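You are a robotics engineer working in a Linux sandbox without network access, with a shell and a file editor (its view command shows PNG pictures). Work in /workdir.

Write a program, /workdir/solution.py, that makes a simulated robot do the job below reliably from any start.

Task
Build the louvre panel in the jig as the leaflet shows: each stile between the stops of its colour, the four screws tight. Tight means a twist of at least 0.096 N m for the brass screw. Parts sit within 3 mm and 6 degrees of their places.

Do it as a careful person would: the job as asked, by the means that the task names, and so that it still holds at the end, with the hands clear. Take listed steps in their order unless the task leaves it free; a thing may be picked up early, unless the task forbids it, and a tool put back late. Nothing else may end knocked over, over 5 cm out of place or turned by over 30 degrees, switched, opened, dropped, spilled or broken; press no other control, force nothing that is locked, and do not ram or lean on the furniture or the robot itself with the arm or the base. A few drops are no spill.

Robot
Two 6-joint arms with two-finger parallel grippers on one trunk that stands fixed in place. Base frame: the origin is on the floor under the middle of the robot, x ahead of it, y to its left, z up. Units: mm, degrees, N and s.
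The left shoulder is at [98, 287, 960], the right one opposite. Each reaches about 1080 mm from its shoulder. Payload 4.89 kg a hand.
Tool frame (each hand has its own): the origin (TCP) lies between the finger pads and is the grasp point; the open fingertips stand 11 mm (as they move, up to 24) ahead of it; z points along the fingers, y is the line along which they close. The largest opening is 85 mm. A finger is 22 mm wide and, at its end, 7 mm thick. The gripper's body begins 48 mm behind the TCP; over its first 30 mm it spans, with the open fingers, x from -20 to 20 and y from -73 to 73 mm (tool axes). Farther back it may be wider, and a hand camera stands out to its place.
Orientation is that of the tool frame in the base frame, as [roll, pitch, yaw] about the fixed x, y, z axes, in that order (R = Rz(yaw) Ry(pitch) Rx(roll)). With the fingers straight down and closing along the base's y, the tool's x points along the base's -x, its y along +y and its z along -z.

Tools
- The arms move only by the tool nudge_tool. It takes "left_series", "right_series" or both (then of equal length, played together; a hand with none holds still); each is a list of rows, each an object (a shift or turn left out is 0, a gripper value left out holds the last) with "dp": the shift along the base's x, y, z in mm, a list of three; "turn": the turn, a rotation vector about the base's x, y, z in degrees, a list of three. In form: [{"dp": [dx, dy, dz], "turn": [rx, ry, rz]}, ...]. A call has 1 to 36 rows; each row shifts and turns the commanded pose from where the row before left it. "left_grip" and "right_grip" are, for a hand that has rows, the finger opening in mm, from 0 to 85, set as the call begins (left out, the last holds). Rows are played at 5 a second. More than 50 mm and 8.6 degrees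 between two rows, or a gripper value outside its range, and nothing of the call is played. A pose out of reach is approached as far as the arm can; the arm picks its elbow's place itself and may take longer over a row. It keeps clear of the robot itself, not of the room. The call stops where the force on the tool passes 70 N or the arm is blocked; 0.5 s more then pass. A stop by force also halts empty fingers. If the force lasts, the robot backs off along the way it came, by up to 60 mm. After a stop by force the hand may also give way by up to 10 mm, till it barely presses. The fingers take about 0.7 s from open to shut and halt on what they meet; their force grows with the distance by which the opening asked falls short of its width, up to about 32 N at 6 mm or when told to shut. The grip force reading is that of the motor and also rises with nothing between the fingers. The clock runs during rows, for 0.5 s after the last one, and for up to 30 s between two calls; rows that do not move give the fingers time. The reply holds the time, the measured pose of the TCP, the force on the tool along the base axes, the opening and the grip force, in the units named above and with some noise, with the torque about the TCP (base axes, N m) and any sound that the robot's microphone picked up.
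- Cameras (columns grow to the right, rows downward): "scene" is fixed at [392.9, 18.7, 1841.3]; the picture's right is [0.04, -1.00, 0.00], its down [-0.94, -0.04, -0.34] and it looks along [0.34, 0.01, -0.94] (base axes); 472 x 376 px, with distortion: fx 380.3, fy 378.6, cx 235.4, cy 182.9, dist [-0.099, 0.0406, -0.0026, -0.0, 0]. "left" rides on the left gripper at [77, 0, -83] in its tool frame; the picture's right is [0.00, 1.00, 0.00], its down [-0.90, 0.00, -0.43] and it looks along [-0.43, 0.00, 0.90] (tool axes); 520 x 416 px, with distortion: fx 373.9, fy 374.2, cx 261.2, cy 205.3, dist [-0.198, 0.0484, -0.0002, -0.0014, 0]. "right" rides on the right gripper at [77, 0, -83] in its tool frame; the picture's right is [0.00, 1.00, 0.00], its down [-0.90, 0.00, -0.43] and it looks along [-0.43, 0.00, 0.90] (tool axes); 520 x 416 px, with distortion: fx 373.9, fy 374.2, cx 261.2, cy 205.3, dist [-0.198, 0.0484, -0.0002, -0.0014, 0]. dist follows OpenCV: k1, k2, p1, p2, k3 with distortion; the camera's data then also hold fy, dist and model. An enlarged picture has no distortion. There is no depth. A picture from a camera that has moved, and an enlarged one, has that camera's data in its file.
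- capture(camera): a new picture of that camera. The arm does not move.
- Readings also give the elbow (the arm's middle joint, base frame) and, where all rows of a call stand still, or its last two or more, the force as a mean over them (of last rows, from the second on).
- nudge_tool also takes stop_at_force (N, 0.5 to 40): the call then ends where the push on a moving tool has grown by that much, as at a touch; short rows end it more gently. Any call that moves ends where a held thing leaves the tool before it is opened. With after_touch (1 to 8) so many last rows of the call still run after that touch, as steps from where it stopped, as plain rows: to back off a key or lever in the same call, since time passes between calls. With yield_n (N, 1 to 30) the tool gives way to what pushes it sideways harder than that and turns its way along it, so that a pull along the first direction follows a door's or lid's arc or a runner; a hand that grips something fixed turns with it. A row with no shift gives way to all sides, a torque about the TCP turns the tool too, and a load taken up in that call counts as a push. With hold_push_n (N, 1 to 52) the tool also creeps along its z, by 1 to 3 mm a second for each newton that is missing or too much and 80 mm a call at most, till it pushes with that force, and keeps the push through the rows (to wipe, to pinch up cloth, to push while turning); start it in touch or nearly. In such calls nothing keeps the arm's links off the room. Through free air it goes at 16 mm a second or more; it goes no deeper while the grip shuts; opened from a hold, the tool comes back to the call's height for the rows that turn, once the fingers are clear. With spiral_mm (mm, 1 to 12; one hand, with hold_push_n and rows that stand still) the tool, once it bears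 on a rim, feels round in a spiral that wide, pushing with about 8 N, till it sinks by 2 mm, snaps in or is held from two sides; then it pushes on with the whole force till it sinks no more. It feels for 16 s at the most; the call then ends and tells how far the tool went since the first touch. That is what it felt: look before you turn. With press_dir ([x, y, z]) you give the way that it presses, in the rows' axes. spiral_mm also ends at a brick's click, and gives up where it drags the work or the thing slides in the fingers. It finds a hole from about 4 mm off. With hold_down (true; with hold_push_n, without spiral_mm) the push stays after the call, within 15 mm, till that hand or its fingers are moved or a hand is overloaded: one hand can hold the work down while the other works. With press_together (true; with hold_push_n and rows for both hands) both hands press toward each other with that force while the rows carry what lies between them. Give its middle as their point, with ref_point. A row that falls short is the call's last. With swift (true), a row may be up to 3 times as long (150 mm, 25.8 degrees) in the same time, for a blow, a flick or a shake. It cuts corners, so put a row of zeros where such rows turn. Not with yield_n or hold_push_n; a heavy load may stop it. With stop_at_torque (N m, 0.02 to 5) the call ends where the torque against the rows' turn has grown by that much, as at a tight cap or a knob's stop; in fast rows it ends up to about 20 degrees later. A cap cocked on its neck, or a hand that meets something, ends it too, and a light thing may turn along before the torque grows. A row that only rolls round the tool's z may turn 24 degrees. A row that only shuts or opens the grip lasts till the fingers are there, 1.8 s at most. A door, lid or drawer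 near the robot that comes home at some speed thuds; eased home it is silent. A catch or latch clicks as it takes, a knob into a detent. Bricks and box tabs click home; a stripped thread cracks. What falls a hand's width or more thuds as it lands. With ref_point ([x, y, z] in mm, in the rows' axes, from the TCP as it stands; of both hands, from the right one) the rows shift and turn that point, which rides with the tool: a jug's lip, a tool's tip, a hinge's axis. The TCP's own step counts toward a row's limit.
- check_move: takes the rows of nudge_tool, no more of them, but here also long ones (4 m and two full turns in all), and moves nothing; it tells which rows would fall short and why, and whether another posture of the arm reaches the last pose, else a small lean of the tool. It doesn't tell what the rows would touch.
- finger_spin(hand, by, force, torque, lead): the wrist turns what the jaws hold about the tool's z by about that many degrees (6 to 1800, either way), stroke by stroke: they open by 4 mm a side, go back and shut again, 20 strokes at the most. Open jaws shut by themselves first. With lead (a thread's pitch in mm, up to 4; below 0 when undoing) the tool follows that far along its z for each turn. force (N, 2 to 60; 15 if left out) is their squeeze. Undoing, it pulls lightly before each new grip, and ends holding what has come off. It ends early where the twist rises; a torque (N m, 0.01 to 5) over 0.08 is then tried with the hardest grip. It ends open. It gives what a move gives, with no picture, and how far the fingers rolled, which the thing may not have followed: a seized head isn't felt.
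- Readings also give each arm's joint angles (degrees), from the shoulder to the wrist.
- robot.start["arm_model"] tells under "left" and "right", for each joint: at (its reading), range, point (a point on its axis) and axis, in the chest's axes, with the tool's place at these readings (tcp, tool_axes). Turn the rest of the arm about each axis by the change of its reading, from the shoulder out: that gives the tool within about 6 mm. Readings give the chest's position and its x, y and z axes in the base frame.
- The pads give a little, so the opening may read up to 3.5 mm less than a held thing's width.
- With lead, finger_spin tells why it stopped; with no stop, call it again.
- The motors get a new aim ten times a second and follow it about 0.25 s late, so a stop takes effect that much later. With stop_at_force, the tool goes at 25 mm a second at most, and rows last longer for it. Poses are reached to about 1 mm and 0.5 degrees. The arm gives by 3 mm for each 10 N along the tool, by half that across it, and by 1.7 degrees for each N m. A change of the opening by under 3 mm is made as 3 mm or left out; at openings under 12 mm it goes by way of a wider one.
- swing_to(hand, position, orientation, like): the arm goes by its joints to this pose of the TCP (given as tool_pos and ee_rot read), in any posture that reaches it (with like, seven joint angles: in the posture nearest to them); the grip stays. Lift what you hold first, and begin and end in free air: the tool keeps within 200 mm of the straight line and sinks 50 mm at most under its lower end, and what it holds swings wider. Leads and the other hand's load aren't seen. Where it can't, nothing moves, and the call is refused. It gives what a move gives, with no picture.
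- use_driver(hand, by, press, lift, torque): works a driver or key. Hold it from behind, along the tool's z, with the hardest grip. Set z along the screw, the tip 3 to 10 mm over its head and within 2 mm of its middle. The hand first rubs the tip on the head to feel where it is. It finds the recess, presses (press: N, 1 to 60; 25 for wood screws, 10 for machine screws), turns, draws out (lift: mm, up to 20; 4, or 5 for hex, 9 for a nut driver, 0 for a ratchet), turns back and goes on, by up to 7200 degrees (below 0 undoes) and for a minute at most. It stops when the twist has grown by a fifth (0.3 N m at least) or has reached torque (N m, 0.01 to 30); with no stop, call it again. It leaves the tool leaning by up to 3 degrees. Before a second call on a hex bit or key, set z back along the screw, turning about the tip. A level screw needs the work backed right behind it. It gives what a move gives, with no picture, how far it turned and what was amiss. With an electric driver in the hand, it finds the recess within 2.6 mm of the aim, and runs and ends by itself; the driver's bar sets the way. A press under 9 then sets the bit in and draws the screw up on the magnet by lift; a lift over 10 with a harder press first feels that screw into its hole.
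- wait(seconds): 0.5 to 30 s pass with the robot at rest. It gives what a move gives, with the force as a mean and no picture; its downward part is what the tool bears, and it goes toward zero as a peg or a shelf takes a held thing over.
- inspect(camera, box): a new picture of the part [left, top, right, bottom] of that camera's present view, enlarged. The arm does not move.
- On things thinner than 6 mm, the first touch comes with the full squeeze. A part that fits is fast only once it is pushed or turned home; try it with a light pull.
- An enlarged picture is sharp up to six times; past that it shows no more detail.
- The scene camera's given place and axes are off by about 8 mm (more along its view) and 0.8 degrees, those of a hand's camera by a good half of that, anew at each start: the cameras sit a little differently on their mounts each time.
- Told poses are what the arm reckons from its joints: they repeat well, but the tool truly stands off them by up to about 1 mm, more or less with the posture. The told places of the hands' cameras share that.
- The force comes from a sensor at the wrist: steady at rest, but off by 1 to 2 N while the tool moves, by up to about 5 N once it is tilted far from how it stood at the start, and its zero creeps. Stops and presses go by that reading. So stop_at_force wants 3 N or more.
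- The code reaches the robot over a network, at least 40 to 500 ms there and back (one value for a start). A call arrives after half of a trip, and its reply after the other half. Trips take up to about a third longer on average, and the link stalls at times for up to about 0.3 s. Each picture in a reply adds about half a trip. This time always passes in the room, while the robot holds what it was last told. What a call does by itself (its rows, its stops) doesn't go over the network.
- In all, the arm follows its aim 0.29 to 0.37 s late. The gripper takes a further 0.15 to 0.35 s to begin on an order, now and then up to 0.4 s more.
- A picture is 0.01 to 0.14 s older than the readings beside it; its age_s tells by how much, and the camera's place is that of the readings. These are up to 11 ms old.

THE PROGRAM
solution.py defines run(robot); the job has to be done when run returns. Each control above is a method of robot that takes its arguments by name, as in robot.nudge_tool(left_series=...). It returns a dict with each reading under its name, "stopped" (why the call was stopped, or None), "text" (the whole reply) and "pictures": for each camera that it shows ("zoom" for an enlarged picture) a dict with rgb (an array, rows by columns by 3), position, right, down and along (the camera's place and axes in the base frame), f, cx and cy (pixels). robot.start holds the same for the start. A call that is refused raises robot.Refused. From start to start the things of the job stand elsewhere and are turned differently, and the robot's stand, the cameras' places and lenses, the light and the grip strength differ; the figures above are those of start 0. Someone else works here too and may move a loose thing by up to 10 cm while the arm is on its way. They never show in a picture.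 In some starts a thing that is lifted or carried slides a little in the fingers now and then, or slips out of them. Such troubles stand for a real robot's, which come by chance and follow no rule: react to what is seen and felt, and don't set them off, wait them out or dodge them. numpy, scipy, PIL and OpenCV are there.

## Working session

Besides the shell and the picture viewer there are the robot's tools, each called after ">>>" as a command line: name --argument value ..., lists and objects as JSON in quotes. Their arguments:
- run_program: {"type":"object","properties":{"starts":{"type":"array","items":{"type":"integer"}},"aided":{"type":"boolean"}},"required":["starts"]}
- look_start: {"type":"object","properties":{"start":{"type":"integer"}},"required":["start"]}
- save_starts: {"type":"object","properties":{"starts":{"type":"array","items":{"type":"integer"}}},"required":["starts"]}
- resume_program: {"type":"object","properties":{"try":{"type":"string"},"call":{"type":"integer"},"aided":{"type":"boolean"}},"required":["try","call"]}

Start 0 reads:
clock: 0.0
left_tool_pos: [631.5, 444.8, 1093.7]
left_ee_rot: [180.0, 0.0, 180.0]
left_ft_force: [0.0, 0.0, 0.0]
left_torque: [0.0, 0.0, 0.0]
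left_finger_gap: 85.2
left_gripper_force: 0.1
left_joint angles: [-16.1, 9.0, 0.0, 87.5, 96.5, 90.0, -16.1]
left_elbow: [126.0, 432.0, 1379.9]
right_tool_pos: [550.3, -108.7, 1070.6]
right_ee_rot: [179.7, 0.2, 179.7]
right_ft_force: [0.0, 0.0, 0.0]
right_torque: [0.0, 0.0, 0.0]
right_finger_gap: 85.2
right_gripper_force: 0.1
right_joint angles: [19.0, 10.5, 0.0, 89.1, 99.9, 89.8, 19.3]
right_elbow: [131.0, -388.2, 1377.9]
chest position: [0.1, -0.1, 960.0]
chest axes: [[1.0, -0.0004, 0.0], [0.0004, 1.0, 0.0], [0.0, 0.0, 1.0]]
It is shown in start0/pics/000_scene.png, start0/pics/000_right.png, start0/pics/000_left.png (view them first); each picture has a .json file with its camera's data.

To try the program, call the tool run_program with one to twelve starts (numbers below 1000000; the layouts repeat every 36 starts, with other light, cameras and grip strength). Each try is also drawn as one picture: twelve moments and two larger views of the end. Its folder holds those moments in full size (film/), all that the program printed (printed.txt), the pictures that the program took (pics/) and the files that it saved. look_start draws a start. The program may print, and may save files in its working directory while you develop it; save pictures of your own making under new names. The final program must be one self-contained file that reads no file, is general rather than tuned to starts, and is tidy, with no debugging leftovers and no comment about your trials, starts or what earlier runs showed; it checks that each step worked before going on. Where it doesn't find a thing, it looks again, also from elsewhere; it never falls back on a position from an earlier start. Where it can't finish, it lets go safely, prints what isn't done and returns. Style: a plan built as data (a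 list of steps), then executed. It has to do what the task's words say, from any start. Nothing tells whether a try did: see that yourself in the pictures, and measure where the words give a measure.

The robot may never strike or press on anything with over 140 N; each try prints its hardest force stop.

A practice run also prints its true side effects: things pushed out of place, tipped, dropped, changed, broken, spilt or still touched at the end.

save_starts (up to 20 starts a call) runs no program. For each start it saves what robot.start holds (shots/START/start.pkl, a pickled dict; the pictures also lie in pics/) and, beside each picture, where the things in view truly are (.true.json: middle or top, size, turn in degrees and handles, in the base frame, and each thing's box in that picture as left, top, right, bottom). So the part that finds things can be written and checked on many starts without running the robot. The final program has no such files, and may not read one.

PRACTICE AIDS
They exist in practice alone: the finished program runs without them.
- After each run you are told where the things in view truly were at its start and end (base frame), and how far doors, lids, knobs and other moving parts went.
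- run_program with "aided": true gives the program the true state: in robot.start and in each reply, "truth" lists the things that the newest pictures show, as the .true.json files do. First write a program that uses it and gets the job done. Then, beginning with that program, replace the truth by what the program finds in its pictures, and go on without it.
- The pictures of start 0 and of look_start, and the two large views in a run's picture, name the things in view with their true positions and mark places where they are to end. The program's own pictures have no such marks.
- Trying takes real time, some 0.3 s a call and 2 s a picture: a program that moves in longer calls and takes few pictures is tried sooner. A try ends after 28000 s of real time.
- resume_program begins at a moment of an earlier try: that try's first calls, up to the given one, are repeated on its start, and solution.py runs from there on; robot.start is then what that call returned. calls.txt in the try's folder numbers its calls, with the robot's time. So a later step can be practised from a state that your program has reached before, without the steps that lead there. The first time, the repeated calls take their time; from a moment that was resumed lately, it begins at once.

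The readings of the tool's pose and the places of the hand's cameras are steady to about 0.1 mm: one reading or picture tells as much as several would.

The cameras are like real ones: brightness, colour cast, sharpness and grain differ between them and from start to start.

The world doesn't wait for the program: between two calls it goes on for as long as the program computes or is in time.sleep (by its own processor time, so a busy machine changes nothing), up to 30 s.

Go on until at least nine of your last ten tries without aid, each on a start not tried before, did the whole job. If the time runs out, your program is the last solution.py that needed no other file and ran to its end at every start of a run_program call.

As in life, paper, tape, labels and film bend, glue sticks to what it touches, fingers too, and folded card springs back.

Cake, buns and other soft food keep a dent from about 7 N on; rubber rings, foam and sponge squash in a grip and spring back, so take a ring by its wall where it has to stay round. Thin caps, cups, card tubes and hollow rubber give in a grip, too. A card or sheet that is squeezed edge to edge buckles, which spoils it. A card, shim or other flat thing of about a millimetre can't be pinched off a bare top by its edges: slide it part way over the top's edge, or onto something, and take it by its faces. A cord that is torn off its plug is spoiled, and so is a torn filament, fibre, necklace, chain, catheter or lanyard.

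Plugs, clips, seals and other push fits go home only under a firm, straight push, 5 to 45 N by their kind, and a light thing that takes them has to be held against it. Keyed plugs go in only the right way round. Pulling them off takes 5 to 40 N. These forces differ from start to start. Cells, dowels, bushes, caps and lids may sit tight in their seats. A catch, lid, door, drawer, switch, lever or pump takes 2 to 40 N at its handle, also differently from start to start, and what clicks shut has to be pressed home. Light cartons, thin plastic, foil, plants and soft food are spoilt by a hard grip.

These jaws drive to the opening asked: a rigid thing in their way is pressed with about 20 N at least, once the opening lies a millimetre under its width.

```bash
cd /workdir; ls -laR . | head -50; cat start0/pics/*.json
```

```text
.:
total 16
drwxr-xr-x  4 agent agent 4096 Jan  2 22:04 .
drwxr-xr-x 22 root  root  4096 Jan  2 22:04 ..
drwxr-xr-x  2 agent agent 4096 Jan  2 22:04 pics
drwxr-xr-x  3 agent agent 4096 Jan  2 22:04 start0

./pics:
total 8
drwxr-xr-x 2 agent agent 4096 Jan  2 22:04 .
drwxr-xr-x 4 agent agent 4096 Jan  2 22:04 ..

./start0:
total 12
drwxr-xr-x 3 agent agent 4096 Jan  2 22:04 .
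drwxr-xr-x 4 agent agent 4096 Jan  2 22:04 ..
drwxr-xr-x 2 agent agent 4096 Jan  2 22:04 pics

./start0/pics:
total 848
drwxr-xr-x 2 agent agent   4096 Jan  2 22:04 .
drwxr-xr-x 3 agent agent   4096 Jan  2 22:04 ..
-rw-r--r-- 1 agent agent    272 Jan  1  1970 000_left.json
-rw-r--r-- 1 agent agent 289706 Jan  1  1970 000_left.png
-rw-r--r-- 1 agent agent    273 Jan  1  1970 000_right.json
-rw-r--r-- 1 agent agent 297282 Jan  1  1970 000_right.png
-rw-r--r-- 1 agent agent    271 Jan  1  1970 000_scene.json
-rw-r--r-- 1 agent agent 256296 Jan  1  1970 000_scene.png
{"position": [555.4, 444.8, 1175.1], "right": [0.0006, 1.0, 0.0003], "down": [0.9031, -0.0006, 0.4296], "along": [0.4296, 0.0001, -0.9031], "f": 373.9, "cx": 261.2, "cy": 205.3, "fy": 374.2, "dist": [-0.198, 0.0484, -0.0002, -0.0014, 0], "model": "radial", "age_s": 0.024}{"position": [473.3, -108.9, 1152.7], "right": [0.0052, 1.0, 0.0062], "down": [0.9018, -0.0073, 0.4322], "along": [0.4323, 0.0033, -0.9018], "f": 373.9, "cx": 261.2, "cy": 205.3, "fy": 374.2, "dist": [-0.198, 0.0484, -0.0002, -0.0014, 0], "model": "radial", "age_s": 0.028}{"position": [392.9, 18.7, 1841.3], "right": [0.0408, -0.9992, 0.0], "down": [-0.9401, -0.0384, -0.3388], "along": [0.3385, 0.0138, -0.9409], "f": 380.3, "cx": 235.4, "cy": 182.9, "fy": 378.6, "dist": [-0.099, 0.0406, -0.0026, -0.0, 0], "model": "radial", "age_s": 0.025}
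```

View /workdir/start0/pics/000_scene.png

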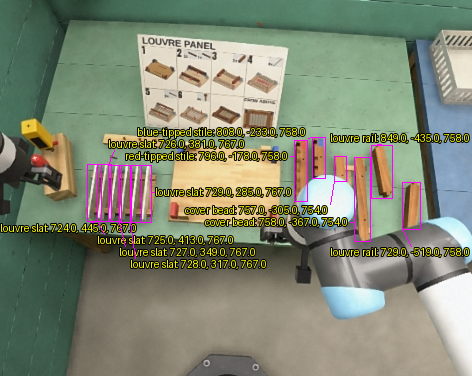

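View /workdir/start0/pics/000_right.png

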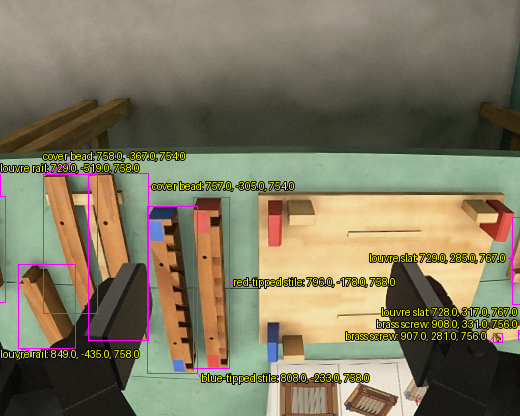

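View /workdir/start0/pics/000_left.png

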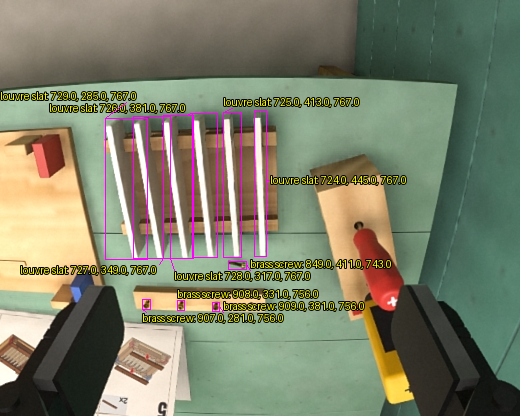

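>>> save_starts --starts '[0,1,2,3,4,5,6,7,8,9,10,11,12,13,14,15,16,17,18,19]'

```text
shots/0: start.pkl, pics/000_scene.true.json, pics/000_right.true.json, pics/000_left.true.json
shots/1: start.pkl, pics/000_scene.true.json, pics/000_right.true.json, pics/000_left.true.json
shots/2: start.pkl, pics/000_scene.true.json, pics/000_right.true.json, pics/000_left.true.json
shots/3: start.pkl, pics/000_scene.true.json, pics/000_right.true.json, pics/000_left.true.json
shots/4: start.pkl, pics/000_scene.true.json, pics/000_right.true.json, pics/000_left.true.json
shots/5: start.pkl, pics/000_scene.true.json, pics/000_right.true.json, pics/000_left.true.json
shots/6: start.pkl, pics/000_scene.true.json, pics/000_right.true.json, pics/000_left.true.json
shots/7: start.pkl, pics/000_scene.true.json, pics/000_right.true.json, pics/000_left.true.json
shots/8: start.pkl, pics/000_scene.true.json, pics/000_right.true.json, pics/000_left.true.json
shots/9: start.pkl, pics/000_scene.true.json, pics/000_right.true.json, pics/000_left.true.json
shots/10: start.pkl, pics/000_scene.true.json, pics/000_right.true.json, pics/000_left.true.json
shots/11: start.pkl, pics/000_scene.true.json, pics/000_right.true.json, pics/000_left.true.json
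shots/12: start.pkl, pics/000_scene.true.json, pics/000_right.true.json, pics/000_left.true.json
shots/13: start.pkl, pics/000_scene.true.json, pics/000_right.true.json, pics/000_left.true.json
shots/14: start.pkl, pics/000_scene.true.json, pics/000_right.true.json, pics/000_left.true.json
shots/15: start.pkl, pics/000_scene.true.json, pics/000_right.true.json, pics/000_left.true.json
shots/16: start.pkl, pics/000_scene.true.json, pics/000_right.true.json, pics/000_left.true.json
shots/17: start.pkl, pics/000_scene.true.json, pics/000_right.true.json, pics/000_left.true.json
shots/18: start.pkl, pics/000_scene.true.json, pics/000_right.true.json, pics/000_left.true.json
shots/19: start.pkl, pics/000_scene.true.json, pics/000_right.true.json, pics/000_left.true.json
```

>>> save_starts --starts '[20,21,22,23,24,25,26,27,28,29,30,31,32,33,34,35]'

```text
shots/20: start.pkl, pics/000_scene.true.json, pics/000_right.true.json, pics/000_left.true.json
shots/21: start.pkl, pics/000_scene.true.json, pics/000_right.true.json, pics/000_left.true.json
shots/22: start.pkl, pics/000_scene.true.json, pics/000_right.true.json, pics/000_left.true.json
shots/23: start.pkl, pics/000_scene.true.json, pics/000_right.true.json, pics/000_left.true.json
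shots/24: start.pkl, pics/000_scene.true.json, pics/000_right.true.json, pics/000_left.true.json
shots/25: start.pkl, pics/000_scene.true.json, pics/000_right.true.json, pics/000_left.true.json
shots/26: start.pkl, pics/000_scene.true.json, pics/000_right.true.json, pics/000_left.true.json
shots/27: start.pkl, pics/000_scene.true.json, pics/000_right.true.json, pics/000_left.true.json
shots/28: start.pkl, pics/000_scene.true.json, pics/000_right.true.json, pics/000_left.true.json
shots/29: start.pkl, pics/000_scene.true.json, pics/000_right.true.json, pics/000_left.true.json
shots/30: start.pkl, pics/000_scene.true.json, pics/000_right.true.json, pics/000_left.true.json
shots/31: start.pkl, pics/000_scene.true.json, pics/000_right.true.json, pics/000_left.true.json
shots/32: start.pkl, pics/000_scene.true.json, pics/000_right.true.json, pics/000_left.true.json
shots/33: start.pkl, pics/000_scene.true.json, pics/000_right.true.json, pics/000_left.true.json
shots/34: start.pkl, pics/000_scene.true.json, pics/000_right.true.json, pics/000_left.true.json
shots/35: start.pkl, pics/000_scene.true.json, pics/000_right.true.json, pics/000_left.true.json
```

```bash
cd /workdir; ls -R shots/0; cat shots/0/pics/000_scene.true.json; echo; cat shots/0/pics/000_left.true.json; python3 -c "
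import pickle
d=pickle.load(open('shots/0/start.pkl','rb'))
for k,v in d.items():
    if k=='pictures':
        for c,p in v.items(): print(c,{a:(b if a!='rgb' else b.shape) for a,b in p.items()})
    else: print(k,repr(v))
"; nproc; free -g; python3 -V; pip list 2>/dev/null
```

```text
shots/0:
pics
start.pkl

shots/0/pics:
000_left.json
000_left.png
000_left.true.json
000_right.json
000_right.png
000_right.true.json
000_scene.json
000_scene.png
000_scene.true.json
{"time_s": 0.0, "things": [{"name": "red-tipped stile", "centre": [796.0, -178.0, 758.0], "size": [270.0, 30.0, 36.0], "yaw": -1.0, "tilt": 0, "foot_top_z": [740.0, 776.0], "box": [294, 140, 307, 201]}, {"name": "louvre rail", "centre": [849.0, -435.0, 758.0], "size": [30.0, 169.0, 36.0], "yaw": -84.0, "tilt": 0, "foot_top_z": [740.0, 776.0], "box": [371, 145, 392, 198]}, {"name": "cover bead", "centre": [757.0, -305.0, 754.0], "size": [270.0, 30.0, 8.0], "yaw": 0.0, "tilt": 0, "foot_top_z": [750.0, 758.0], "box": [334, 156, 346, 181]}, {"name": "blue-tipped stile", "centre": [808.0, -233.0, 758.0], "size": [270.0, 30.0, 36.0], "yaw": -180.0, "tilt": 0, "foot_top_z": [740.0, 776.0], "box": [312, 137, 325, 178]}, {"name": "louvre rail", "centre": [729.0, -519.0, 758.0], "size": [30.0, 169.0, 36.0], "yaw": 80.0, "tilt": 0, "foot_top_z": [740.0, 776.0], "box": [402, 182, 420, 229]}, {"name": "cover bead", "centre": [758.0, -367.0, 754.0], "size": [270.0, 30.0, 8.0], "yaw": 0.0, "tilt": 0, "foot_top_z": [750.0, 758.0], "box": [354, 157, 370, 241]}, {"name": "louvre slat", "centre": [724.0, 445.0, 767.0], "size": [38.0, 169.0, 7.0], "yaw": -90.0, "tilt": 90, "foot_top_z": [748.0, 786.0], "box": [87, 164, 101, 221]}, {"name": "louvre slat", "centre": [725.0, 413.0, 767.0], "size": [38.0, 169.0, 7.0], "yaw": -90.0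, "tilt": 90, "foot_top_z": [748.0, 786.0], "box": [97, 164, 111, 221]}, {"name": "louvre slat", "centre": [726.0, 381.0, 767.0], "size": [38.0, 169.0, 7.0], "yaw": -90.0, "tilt": 90, "foot_top_z": [748.0, 786.0], "box": [108, 165, 121, 221]}, {"name": "louvre slat", "centre": [727.0, 349.0, 767.0], "size": [38.0, 169.0, 7.0], "yaw": -90.0, "tilt": 90, "foot_top_z": [748.0, 786.0], "box": [119, 165, 131, 222]}, {"name": "louvre slat", "centre": [728.0, 317.0, 767.0], "size": [38.0, 169.0, 7.0], "yaw": -90.0, "tilt": 90, "foot_top_z": [748.0, 786.0], "box": [130, 165, 141, 222]}, {"name": "louvre slat", "centre": [729.0, 285.0, 767.0], "size": [38.0, 169.0, 7.0], "yaw": -90.0, "tilt": 90, "foot_top_z": [748.0, 786.0], "box": [141, 165, 151, 222]}, {"name": "brass screw", "centre": [849.0, 411.0, 743.0], "size": [9.0, 9.0, 24.0], "yaw": -167.0, "tilt": 83, "foot_top_z": [736.0, 750.0]}, {"name": "brass screw", "centre": [909.0, 381.0, 756.0], "size": [9.0, 9.0, 24.0], "yaw": -91.0, "tilt": 0, "foot_top_z": [744.0, 768.0]}, {"name": "brass screw", "centre": [908.0, 331.0, 756.0], "size": [9.0, 9.0, 24.0], "yaw": -91.0, "tilt": 0, "foot_top_z": [744.0, 768.0]}, {"name": "brass screw", "centre": [907.0, 281.0, 756.0], "size": [9.0, 9.0, 24.0], "yaw": -91.0, "tilt": 0, "foot_top_z": [744.0, 768.0]}]}
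{"time_s": 0.0, "things": [{"name": "red-tipped stile", "centre": [796.0, -178.0, 758.0], "size": [270.0, 30.0, 36.0], "yaw": -1.0, "tilt": 0, "foot_top_z": [740.0, 776.0]}, {"name": "louvre rail", "centre": [849.0, -435.0, 758.0], "size": [30.0, 169.0, 36.0], "yaw": -84.0, "tilt": 0, "foot_top_z": [740.0, 776.0]}, {"name": "cover bead", "centre": [757.0, -305.0, 754.0], "size": [270.0, 30.0, 8.0], "yaw": 0.0, "tilt": 0, "foot_top_z": [750.0, 758.0]}, {"name": "blue-tipped stile", "centre": [808.0, -233.0, 758.0], "size": [270.0, 30.0, 36.0], "yaw": -180.0, "tilt": 0, "foot_top_z": [740.0, 776.0]}, {"name": "louvre rail", "centre": [729.0, -519.0, 758.0], "size": [30.0, 169.0, 36.0], "yaw": 80.0, "tilt": 0, "foot_top_z": [740.0, 776.0]}, {"name": "cover bead", "centre": [758.0, -367.0, 754.0], "size": [270.0, 30.0, 8.0], "yaw": 0.0, "tilt": 0, "foot_top_z": [750.0, 758.0]}, {"name": "louvre slat", "centre": [724.0, 445.0, 767.0], "size": [38.0, 169.0, 7.0], "yaw": -90.0, "tilt": 90, "foot_top_z": [748.0, 786.0], "box": [254, 110, 266, 256]}, {"name": "louvre slat", "centre": [725.0, 413.0, 767.0], "size": [38.0, 169.0, 7.0], "yaw": -90.0, "tilt": 90, "foot_top_z": [748.0, 786.0], "box": [223, 112, 241, 257]}, {"name": "louvre slat", "centre": [726.0, 381.0, 767.0], "size": [38.0, 169.0, 7.0], "yaw": -90.0, "tilt": 90, "foot_top_z": [748.0, 786.0], "box": [192, 113, 217, 257]}, {"name": "louvre slat", "centre": [727.0, 349.0, 767.0], "size": [38.0, 169.0, 7.0], "yaw": -90.0, "tilt": 90, "foot_top_z": [748.0, 786.0], "box": [163, 115, 193, 258]}, {"name": "louvre slat", "centre": [728.0, 317.0, 767.0], "size": [38.0, 169.0, 7.0], "yaw": -90.0, "tilt": 90, "foot_top_z": [748.0, 786.0], "box": [133, 116, 170, 258]}, {"name": "louvre slat", "centre": [729.0, 285.0, 767.0], "size":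 [38.0, 169.0, 7.0], "yaw": -90.0, "tilt": 90, "foot_top_z": [748.0, 786.0], "box": [105, 118, 147, 259]}, {"name": "brass screw", "centre": [849.0, 411.0, 743.0], "size": [9.0, 9.0, 24.0], "yaw": -167.0, "tilt": 83, "foot_top_z": [736.0, 750.0], "box": [228, 261, 246, 269]}, {"name": "brass screw", "centre": [909.0, 381.0, 756.0], "size": [9.0, 9.0, 24.0], "yaw": -91.0, "tilt": 0, "foot_top_z": [744.0, 768.0], "box": [212, 302, 219, 311]}, {"name": "brass screw", "centre": [908.0, 331.0, 756.0], "size": [9.0, 9.0, 24.0], "yaw": -91.0, "tilt": 0, "foot_top_z": [744.0, 768.0], "box": [177, 300, 184, 310]}, {"name": "brass screw", "centre": [907.0, 281.0, 756.0], "size": [9.0, 9.0, 24.0], "yaw": -91.0, "tilt": 0, "foot_top_z": [744.0, 768.0], "box": [142, 299, 150, 309]}]}stopped None
text 'clock: 0.0\nleft_tool_pos: [631.5, 444.8, 1093.7]\nleft_ee_rot: [180.0, 0.0, 180.0]\nleft_ft_force: [0.0, 0.0, 0.0]\nleft_torque: [0.0, 0.0, 0.0]\nleft_finger_gap: 85.2\nleft_gripper_force: 0.1\nleft_joint angles: [-16.1, 9.0, 0.0, 87.5, 96.5, 90.0, -16.1]\nleft_elbow: [126.0, 432.0, 1379.9]\nright_tool_pos: [550.3, -108.7, 1070.6]\nright_ee_rot: [179.7, 0.2, 179.7]\nright_ft_force: [0.0, 0.0, 0.0]\nright_torque: [0.0, 0.0, 0.0]\nright_finger_gap: 85.2\nright_gripper_force: 0.1\nright_joint angles: [19.0, 10.5, 0.0, 89.1, 99.9, 89.8, 19.3]\nright_elbow: [131.0, -388.2, 1377.9]\nchest position: [0.1, -0.1, 960.0]\nchest axes: [[1.0, -0.0004, 0.0], [0.0004, 1.0, 0.0], [0.0, 0.0, 1.0]]'
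clock 0.0
left_tool_pos [631.5, 444.8, 1093.7]
left_ee_rot [180.0, 0.0, 180.0]
left_ft_force [0.0, 0.0, 0.0]
left_torque [0.0, 0.0, 0.0]
left_finger_gap 85.2
left_gripper_force 0.1
left_joint angles [-16.1, 9.0, 0.0, 87.5, 96.5, 90.0, -16.1]
left_elbow [126.0, 432.0, 1379.9]
right_tool_pos [550.3, -108.7, 1070.6]
right_ee_rot [179.7, 0.2, 179.7]
right_ft_force [0.0, 0.0, 0.0]
right_torque [0.0, 0.0, 0.0]
right_finger_gap 85.2
right_gripper_force 0.1
right_joint angles [19.0, 10.5, 0.0, 89.1, 99.9, 89.8, 19.3]
right_elbow [131.0, -388.2, 1377.9]
chest position [0.1, -0.1, 960.0]
chest axes [[1.0, -0.0004, 0.0], [0.0004, 1.0, 0.0], [0.0, 0.0, 1.0]]
scene {'position': array([ 392.9,   18.7, 1841.3]), 'right': array([ 0.0408, -0.9992,  0.    ]), 'down': array([-0.9401, -0.0384, -0.3388]), 'along': array([ 0.3385,  0.0138, -0.9409]), 'f': 380.3, 'cx': 235.4, 'cy': 182.9, 'fy': 378.6, 'dist': array([-0.099 ,  0.0406, -0.0026, -0.    ,  0.    ]), 'model': 'radial', 'age_s': 0.025, 'rgb': (376, 472, 3)}
right {'position': array([ 473.3, -108.9, 1152.7]), 'right': array([0.0052, 1.    , 0.0062]), 'down': array([ 0.9018, -0.0073,  0.4322]), 'along': array([ 0.4323,  0.0033, -0.9018]), 'f': 373.9, 'cx': 261.2, 'cy': 205.3, 'fy': 374.2, 'dist': array([-0.198 ,  0.0484, -0.0002, -0.0014,  0.    ]), 'model': 'radial', 'age_s': 0.028, 'rgb': (416, 520, 3)}
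left {'position': array([ 555.4,  444.8, 1175.1]), 'right': array([6.e-04, 1.e+00, 3.e-04]), 'down': array([ 9.031e-01, -6.000e-04,  4.296e-01]), 'along': array([ 4.296e-01,  1.000e-04, -9.031e-01]), 'f': 373.9, 'cx': 261.2, 'cy': 205.3, 'fy': 374.2, 'dist': array([-0.198 ,  0.0484, -0.0002, -0.0014,  0.    ]), 'model': 'radial', 'age_s': 0.024, 'rgb': (416, 520, 3)}
arm_model {'left': {'at': [-16.07, 9.02, 0.0, 87.45, 96.46, 89.96, -16.07], 'range': [[-170.0, 170.0], [-95.0, 112.0], [0.0, 0.0], [2.0, 164.0], [-66.0, 273.0], [-170.0, 170.0], [-175.0, 175.0]], 'point': [[60.0, 420.0, 0.0], [98.2, 287.4, 0.0], [98.2, 287.4, 0.0], [125.9, 431.7, 419.7], [500.2, 539.6, 375.6], [535.4, 417.5, 375.6], [631.5, 445.1, 275.6]], 'axis': [[0.0, 0.0, -1.0], [-0.2769, 0.9609, 0.0], [0.0, 0.0, 0.0], [-0.2769, 0.9609, 0.0], [0.2769, -0.9609, 0.0], [0.9609, 0.2769, -0.0002], [-0.0001, 0.0007, 1.0]], 'slides': [False, False, False, False, False, False, False], 'tcp': [631.5, 445.0, 133.5], 'tool_axes': [[-1.0, 0.0, -0.0001], [0.0, 1.0, -0.0007], [0.0001, -0.0007, -1.0]]}, 'right': {'at': [19.0, 10.53, 0.0, 89.08, 99.85, 89.77, 19.28], 'range': [[-170.0, 170.0], [-95.0, 112.0], [0.0, 0.0], [2.0, 164.0], [-66.0, 273.0], [-170.0, 170.0], [-175.0, 175.0]], 'point': [[60.0, -420.0, 0.0], [15.1, -289.5, 0.0], [15.1, -289.5, 0.0], [131.1, -388.1, 417.8], [496.6, -262.3, 352.4], [455.3, -142.2, 352.4], [550.1, -109.1, 252.9]], 'axis': [[0.0, 0.0, 1.0], [-0.3255, 0.9455, 0.0], [0.0, 0.0, 0.0], [-0.3255, 0.9455, 0.0], [0.3255, -0.9455, 0.0], [-0.9455, -0.3255, -0.0043], [0.0028, 0.0051, -1.0]], 'slides': [False, False, False, False, False, False, False], 'tcp': [550.5, -108.4, 110.8], 'tool_axes': [[-1.0, 0.0049, -0.0028], [0.0049, 1.0, 0.0052], [0.0028, 0.0051, -1.0]]}}
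2
               total        used        free      shared  buff/cache   available
Mem:               3           0           3           0           0           3
Swap:              0           0           0
Python 3.13.15
```

>>> look_start --start 1

```text
clock: 0.0
left_tool_pos: [639.9, 336.9, 1068.3]
left_ee_rot: [-180.0, 0.1, 179.9]
left_ft_force: [0.0, 0.0, 0.0]
left_torque: [0.0, 0.0, 0.0]
left_finger_gap: 85.0
left_gripper_force: 0.1
left_joint angles: [-5.1, 11.3, 0.0, 88.5, 99.9, 90.0, -5.1]
left_elbow: [144.1, 420.0, 1377.1]
right_tool_pos: [595.0, -264.6, 1027.5]
right_ee_rot: [-180.0, 0.0, 180.0]
right_ft_force: [0.0, 0.0, 0.0]
right_torque: [0.0, 0.0, 0.0]
right_finger_gap: 85.0
right_gripper_force: 0.0
right_joint angles: [2.3, 8.7, 0.0, 97.6, 106.4, 90.0, 2.3]
right_elbow: [124.0, -410.0, 1380.0]
chest position: [-0.0, -0.0, 959.9]
chest axes: [[1.0, -0.0004, 0.0], [0.0004, 1.0, 0.0], [0.0, 0.0, 1.0]]
pictures: runs/003_start1/pics/000_scene.png, runs/003_start1/pics/000_right.png, runs/003_start1/pics/000_left.png
```

```bash
cd /workdir; python3 -c "
from PIL import Image
for g in range(3):
    W=Image.new('RGB',(472*4,260*3))
    for i in range(12):
        s=g*12+i
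        im=Image.open(f'shots/{s}/pics/000_scene.png').crop((0,20,472,280))
        W.paste(im,((i%4)*472,(i//4)*260))
    W.save(f'pics/sheet{g}.png')
"; python3 - <<'E'
import json
for s in range(36):
    t=json.load(open(f'/workdir/shots/{s}/pics/000_scene.true.json'))['things']
    print(s, len(t))
    seen=0
    for x in t:
        if x['name']=='louvre slat':
            seen+=1
            if seen not in(1,6): continue
        print('    ',x['name'],x['centre'],x['size'],x['yaw'],x['tilt'])
    if s>5: break
E
python3 -c "import cv2,scipy,numpy;print(cv2.__version__,scipy.__version__,numpy.__version__)"; python3 -c "import matplotlib"; python3 -c "import mujoco"; which gcc g++
```

```text
0 16
     red-tipped stile [796.0, -178.0, 758.0] [270.0, 30.0, 36.0] -1.0 0
     louvre rail [849.0, -435.0, 758.0] [30.0, 169.0, 36.0] -84.0 0
     cover bead [757.0, -305.0, 754.0] [270.0, 30.0, 8.0] 0.0 0
     blue-tipped stile [808.0, -233.0, 758.0] [270.0, 30.0, 36.0] -180.0 0
     louvre rail [729.0, -519.0, 758.0] [30.0, 169.0, 36.0] 80.0 0
     cover bead [758.0, -367.0, 754.0] [270.0, 30.0, 8.0] 0.0 0
     louvre slat [724.0, 445.0, 767.0] [38.0, 169.0, 7.0] -90.0 90
     louvre slat [729.0, 285.0, 767.0] [38.0, 169.0, 7.0] -90.0 90
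     brass screw [849.0, 411.0, 743.0] [9.0, 9.0, 24.0] -167.0 83
     brass screw [909.0, 381.0, 756.0] [9.0, 9.0, 24.0] -91.0 0
     brass screw [908.0, 331.0, 756.0] [9.0, 9.0, 24.0] -91.0 0
     brass screw [907.0, 281.0, 756.0] [9.0, 9.0, 24.0] -91.0 0
1 16
     red-tipped stile [853.0, -311.0, 758.0] [270.0, 30.0, 36.0] 7.0 0
     louvre rail [878.0, -628.0, 758.0] [30.0, 169.0, 36.0] -3.0 0
     cover bead [833.0, -442.0, 754.0] [270.0, 30.0, 8.0] 0.0 0
     blue-tipped stile [846.0, -381.0, 758.0] [270.0, 30.0, 36.0] 1.0 0
     louvre rail [751.0, -597.0, 758.0] [30.0, 169.0, 36.0] -104.0 0
     cover bead [833.0, -504.0, 754.0] [270.0, 30.0, 8.0] 0.0 0
     louvre slat [795.0, 281.0, 767.0] [38.0, 169.0, 7.0] 0.0 90
     louvre slat [777.0, 122.0, 767.0] [38.0, 169.0, 7.0] 0.0 90
     brass screw [925.0, 234.0, 743.0] [9.0, 9.0, 24.0] 37.0 83
     brass screw [1017.0, 208.0, 756.0] [9.0, 9.0, 24.0] -76.0 0
     brass screw [1029.0, 160.0, 756.0] [9.0, 9.0, 24.0] -76.0 0
     cross screwdriver [744.0, 377.0, 841.0] [32.0, 28.0, 190.0] 7.0 1
2 16
     red-tipped stile [776.0, -204.0, 758.0] [270.0, 30.0, 36.0] 2.0 0
     louvre rail [753.0, -475.0, 758.0] [30.0, 169.0, 36.0] -90.0 0
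     cover bead [785.0, -339.0, 754.0] [270.0, 30.0, 8.0] -3.0 0
     blue-tipped stile [767.0, -270.0, 758.0] [270.0, 30.0, 36.0] 5.0 0
     louvre rail [725.0, -555.0, 758.0] [30.0, 169.0, 36.0] -104.0 0
     cover bead [739.0, -398.0, 754.0] [270.0, 30.0, 8.0] -8.0 0
     louvre slat [726.0, 362.0, 767.0] [38.0, 169.0, 7.0] -14.0 90
     louvre slat [723.0, 202.0, 767.0] [38.0, 169.0, 7.0] -14.0 90
     brass screw [956.0, 380.0, 756.0] [9.0, 9.0, 24.0] -89.0 0
     brass screw [956.0, 330.0, 756.0] [9.0, 9.0, 24.0] -89.0 0
     brass screw [956.0, 280.0, 756.0] [9.0, 9.0, 24.0] -89.0 0
     cross screwdriver [824.0, 466.0, 841.0] [32.0, 28.0, 190.0] 13.0 1
3 16
     red-tipped stile [783.0, -215.0, 758.0] [270.0, 30.0, 36.0] 0.0 0
     louvre rail [753.0, -475.0, 758.0] [30.0, 169.0, 36.0] -90.0 0
     cover bead [783.0, -342.0, 754.0] [270.0, 30.0, 8.0] 0.0 0
     blue-tipped stile [783.0, -277.0, 758.0] [270.0, 30.0, 36.0] 0.0 0
     louvre rail [786.0, -620.0, 758.0] [30.0, 169.0, 36.0] -143.0 0
     cover bead [757.0, -392.0, 754.0] [270.0, 30.0, 8.0] -178.0 0
     louvre slat [738.0, 380.0, 767.0] [38.0, 169.0, 7.0] 0.0 90
     louvre slat [738.0, 220.0, 767.0] [38.0, 169.0, 7.0] 0.0 90
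     brass screw [867.0, 453.0, 743.0] [9.0, 9.0, 24.0] -177.0 83
     brass screw [873.0, 325.0, 756.0] [9.0, 9.0, 24.0] -90.0 0
     brass screw [873.0, 275.0, 756.0] [9.0, 9.0, 24.0] -90.0 0
     cross screwdriver [712.0, 490.0, 841.0] [32.0, 28.0, 190.0] 0.0 1
4 16
     red-tipped stile [767.0, -274.0, 758.0] [270.0, 30.0, 36.0] 3.0 0
     louvre rail [703.0, -529.0, 758.0] [30.0, 169.0, 36.0] -91.0 0
     cover bead [784.0, -383.0, 754.0] [270.0, 30.0, 8.0] -2.0 0
     blue-tipped stile [783.0, -327.0, 758.0] [270.0, 30.0, 36.0] 0.0 0
     louvre rail [758.0, -657.0, 758.0] [30.0, 169.0, 36.0] 15.0 0
     cover bead [751.0, -449.0, 754.0] [270.0, 30.0, 8.0] 169.0 0
     louvre slat [747.0, 322.0, 767.0] [38.0, 169.0, 7.0] 0.0 90
     louvre slat [722.0, 164.0, 767.0] [38.0, 169.0, 7.0] 0.0 90
     brass screw [873.0, 306.0, 756.0] [9.0, 9.0, 24.0] -94.0 0
     brass screw [870.0, 256.0, 756.0] [9.0, 9.0, 24.0] -94.0 0
     brass screw [867.0, 206.0, 756.0] [9.0, 9.0, 24.0] -94.0 0
     cross screwdriver [795.0, 426.0, 841.0] [32.0, 28.0, 190.0] 23.0 1
5 16
     red-tipped stile [838.0, -255.0, 758.0] [270.0, 30.0, 36.0] -178.0 0
     louvre rail [774.0, -544.0, 758.0] [30.0, 169.0, 36.0] -91.0 0
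     cover bead [793.0, -395.0, 754.0] [270.0, 30.0, 8.0] -6.0 0
     blue-tipped stile [804.0, -332.0, 758.0] [270.0, 30.0, 36.0] 1.0 0
     louvre rail [853.0, -617.0, 758.0] [30.0, 169.0, 36.0] -71.0 0
     cover bead [787.0, -457.0, 754.0] [270.0, 30.0, 8.0] -6.0 0
     louvre slat [721.0, 340.0, 767.0] [38.0, 169.0, 7.0] 0.0 90
     louvre slat [745.0, 181.0, 767.0] [38.0, 169.0, 7.0] 0.0 90
     brass screw [849.0, 382.0, 743.0] [9.0, 9.0, 24.0] -114.0 83
     brass screw [888.0, 298.0, 743.0] [9.0, 9.0, 24.0] 78.0 83
     brass screw [951.0, 222.0, 756.0] [9.0, 9.0, 24.0] -104.0 0
     brass screw [939.0, 173.0, 756.0] [9.0, 9.0, 24.0] -104.0 0
6 16
     red-tipped stile [792.0, -161.0, 758.0] [270.0, 30.0, 36.0] 6.0 0
     louvre rail [854.0, -422.0, 758.0] [30.0, 169.0, 36.0] -99.0 0
     cover bead [772.0, -289.0, 754.0] [270.0, 30.0, 8.0] 0.0 0
     blue-tipped stile [767.0, -233.0, 758.0] [270.0, 30.0, 36.0] 2.0 0
     louvre rail [735.0, -530.0, 758.0] [30.0, 169.0, 36.0] 86.0 0
     cover bead [772.0, -351.0, 754.0] [270.0, 30.0, 8.0] 0.0 0
     louvre slat [734.0, 440.0, 767.0] [38.0, 169.0, 7.0] 0.0 90
     louvre slat [725.0, 280.0, 767.0] [38.0, 169.0, 7.0] 0.0 90
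     brass screw [972.0, 417.0, 756.0] [9.0, 9.0, 24.0] -110.0 0
     brass screw [955.0, 370.0, 756.0] [9.0, 9.0, 24.0] -110.0 0
     brass screw [937.0, 324.0, 756.0] [9.0, 9.0, 24.0] -110.0 0
     brass screw [920.0, 277.0, 756.0] [9.0, 9.0, 24.0] -110.0 0
4.12.0 1.16.1 2.3.5Traceback (most recent call last):
  File "<string>", line 1, in <module>
    import matplotlib
ModuleNotFoundError: No module named 'matplotlib'
which: no gcc in (/usr/local/sbin:/usr/local/bin:/usr/sbin:/usr/bin:/sbin:/bin)
which: no g++ in (/usr/local/sbin:/usr/local/bin:/usr/sbin:/usr/bin:/sbin:/bin)
```

View /workdir/pics/sheet0.png

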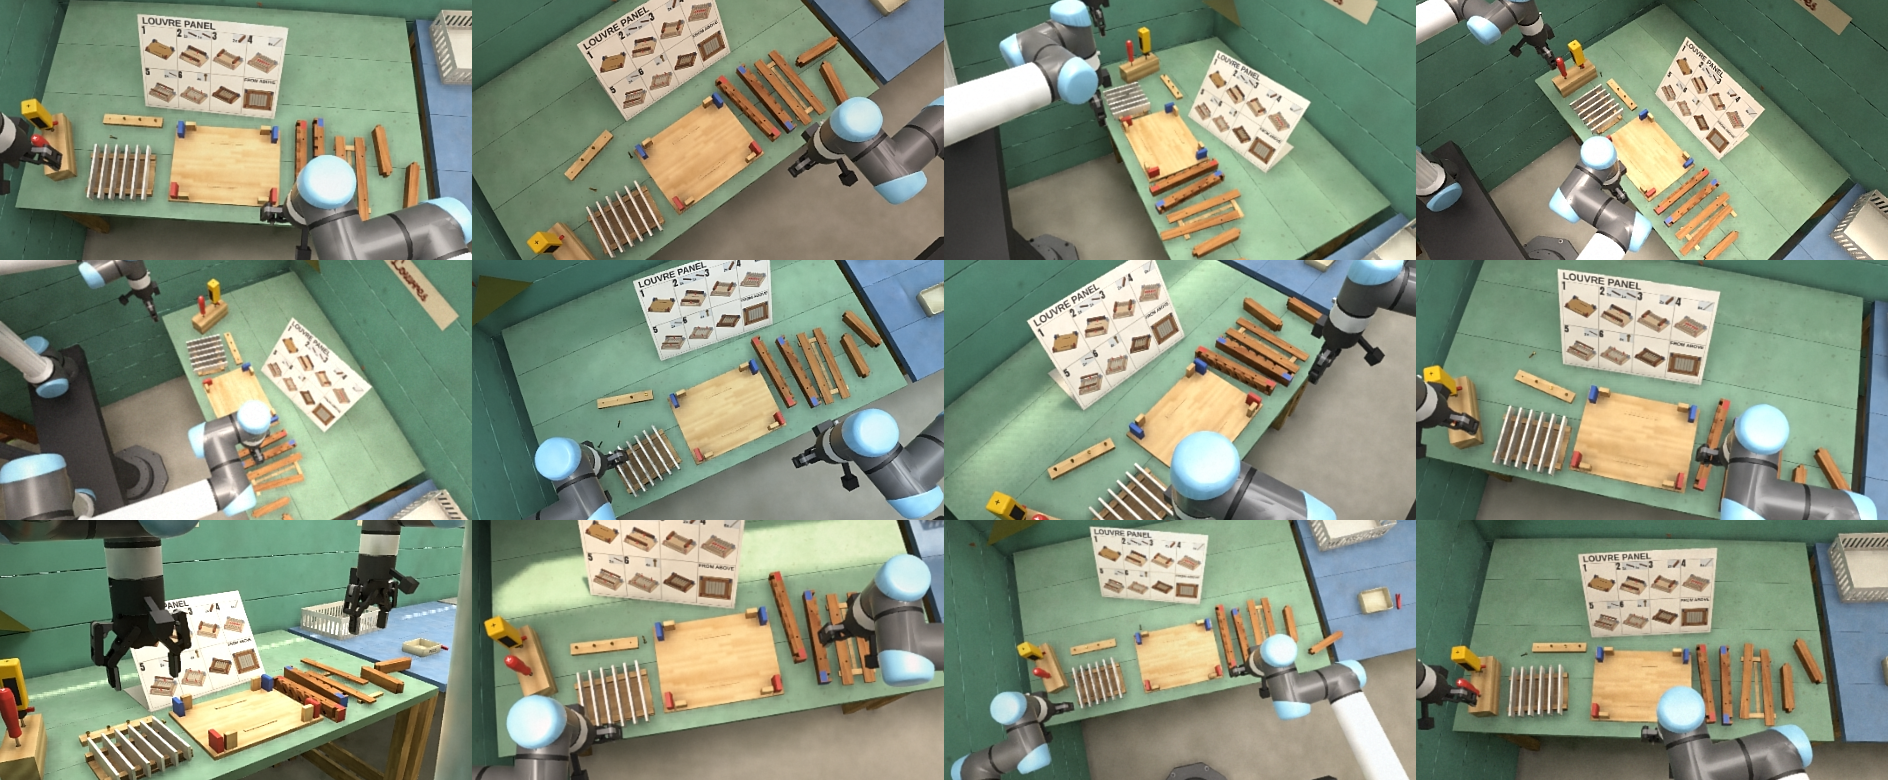

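View /workdir/pics/sheet1.png

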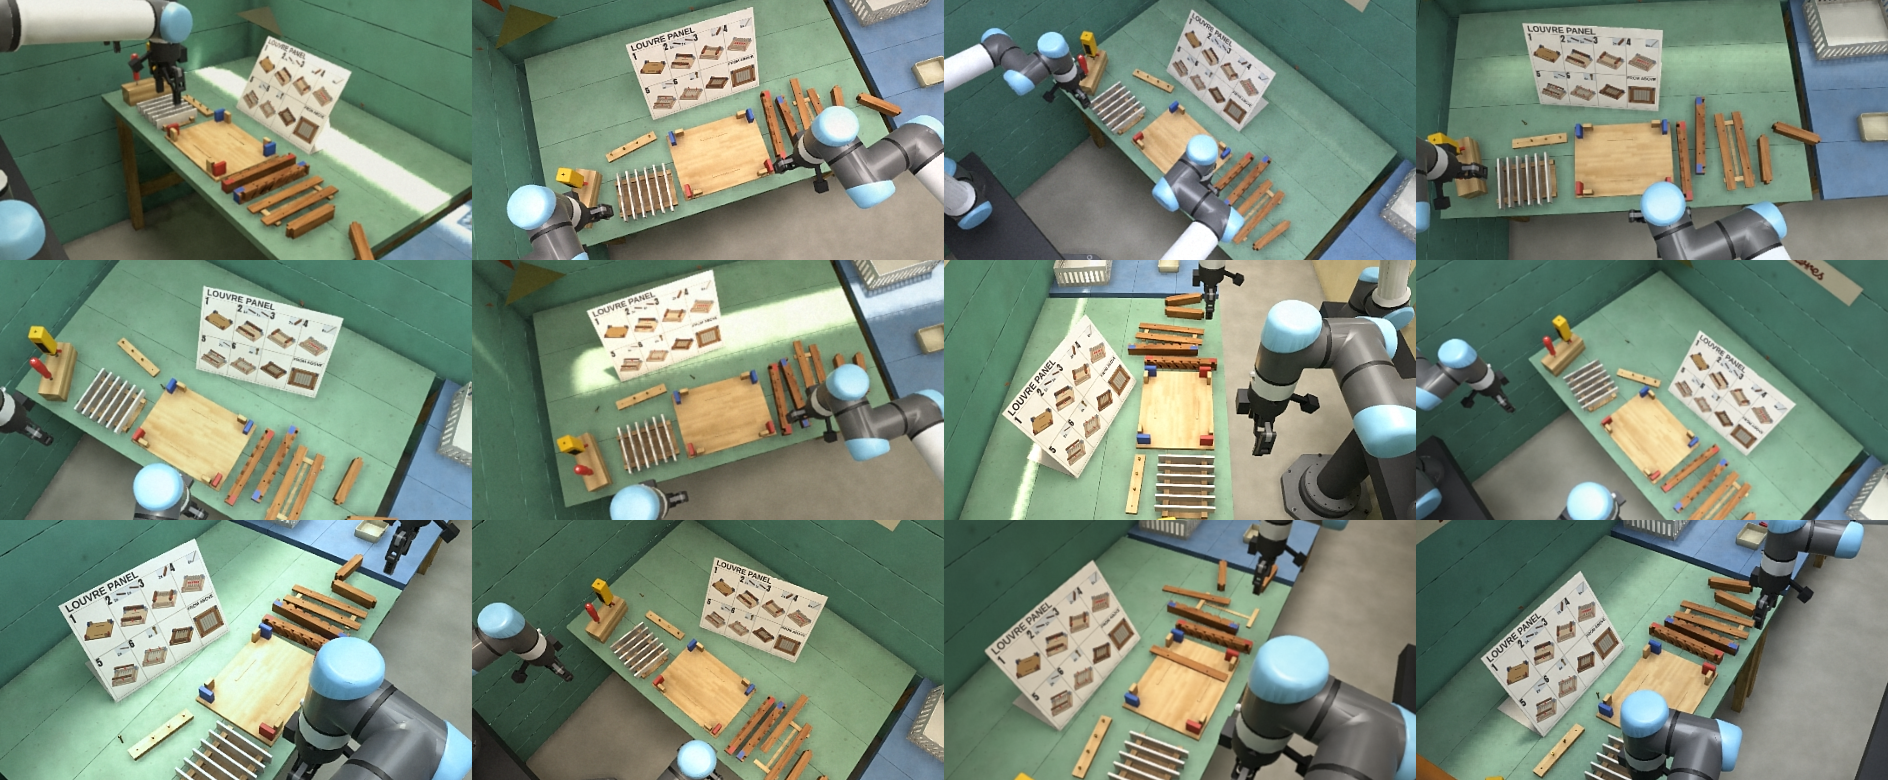

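View /workdir/pics/sheet2.png

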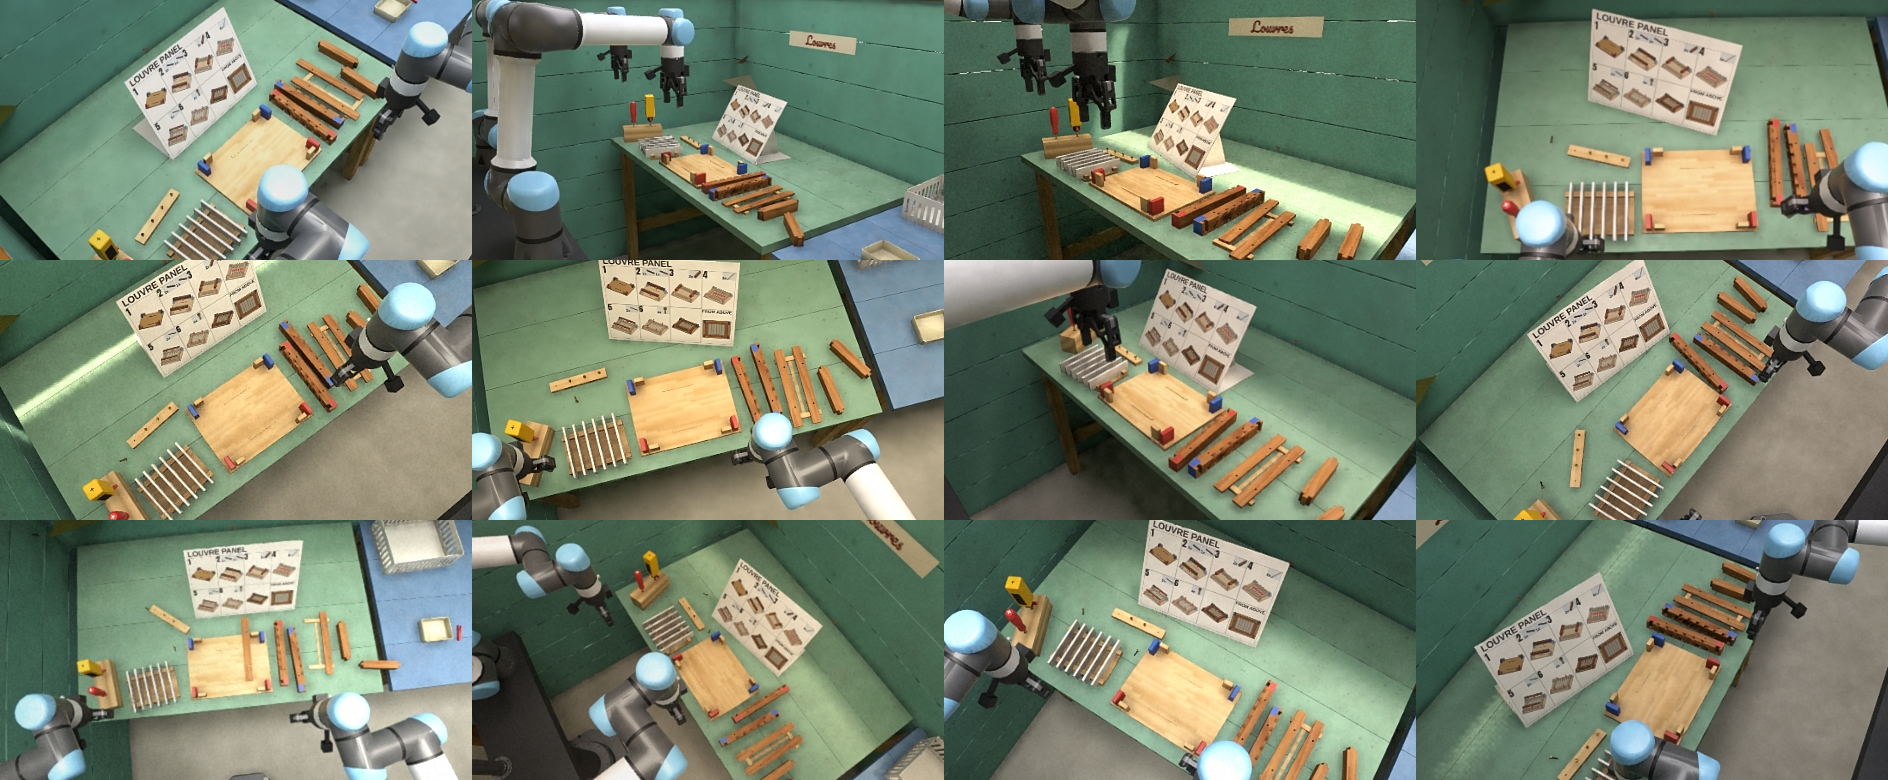

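```bash
cd /workdir; cat > solution.py <<'E'
import numpy as np
def run(robot):
    r=robot.inspect(camera="scene", box=[130,25,295,140])
    print(r["text"])
    print({k:(v if k!='rgb' else v.shape) for k,v in r["pictures"]["zoom"].items()})
    for b in ([135,40,215,90],[210,40,290,90],[135,80,215,130],[210,85,290,135],[10,110,90,205]):
        r=robot.inspect(camera="scene", box=b)
        print({k:(v if k!='rgb' else v.shape) for k,v in r["pictures"]["zoom"].items()})
    print(robot.start.keys())
    print([x for x in dir(robot)])
    print(robot.start.get("truth"))
E
```

```text
(no output)
```

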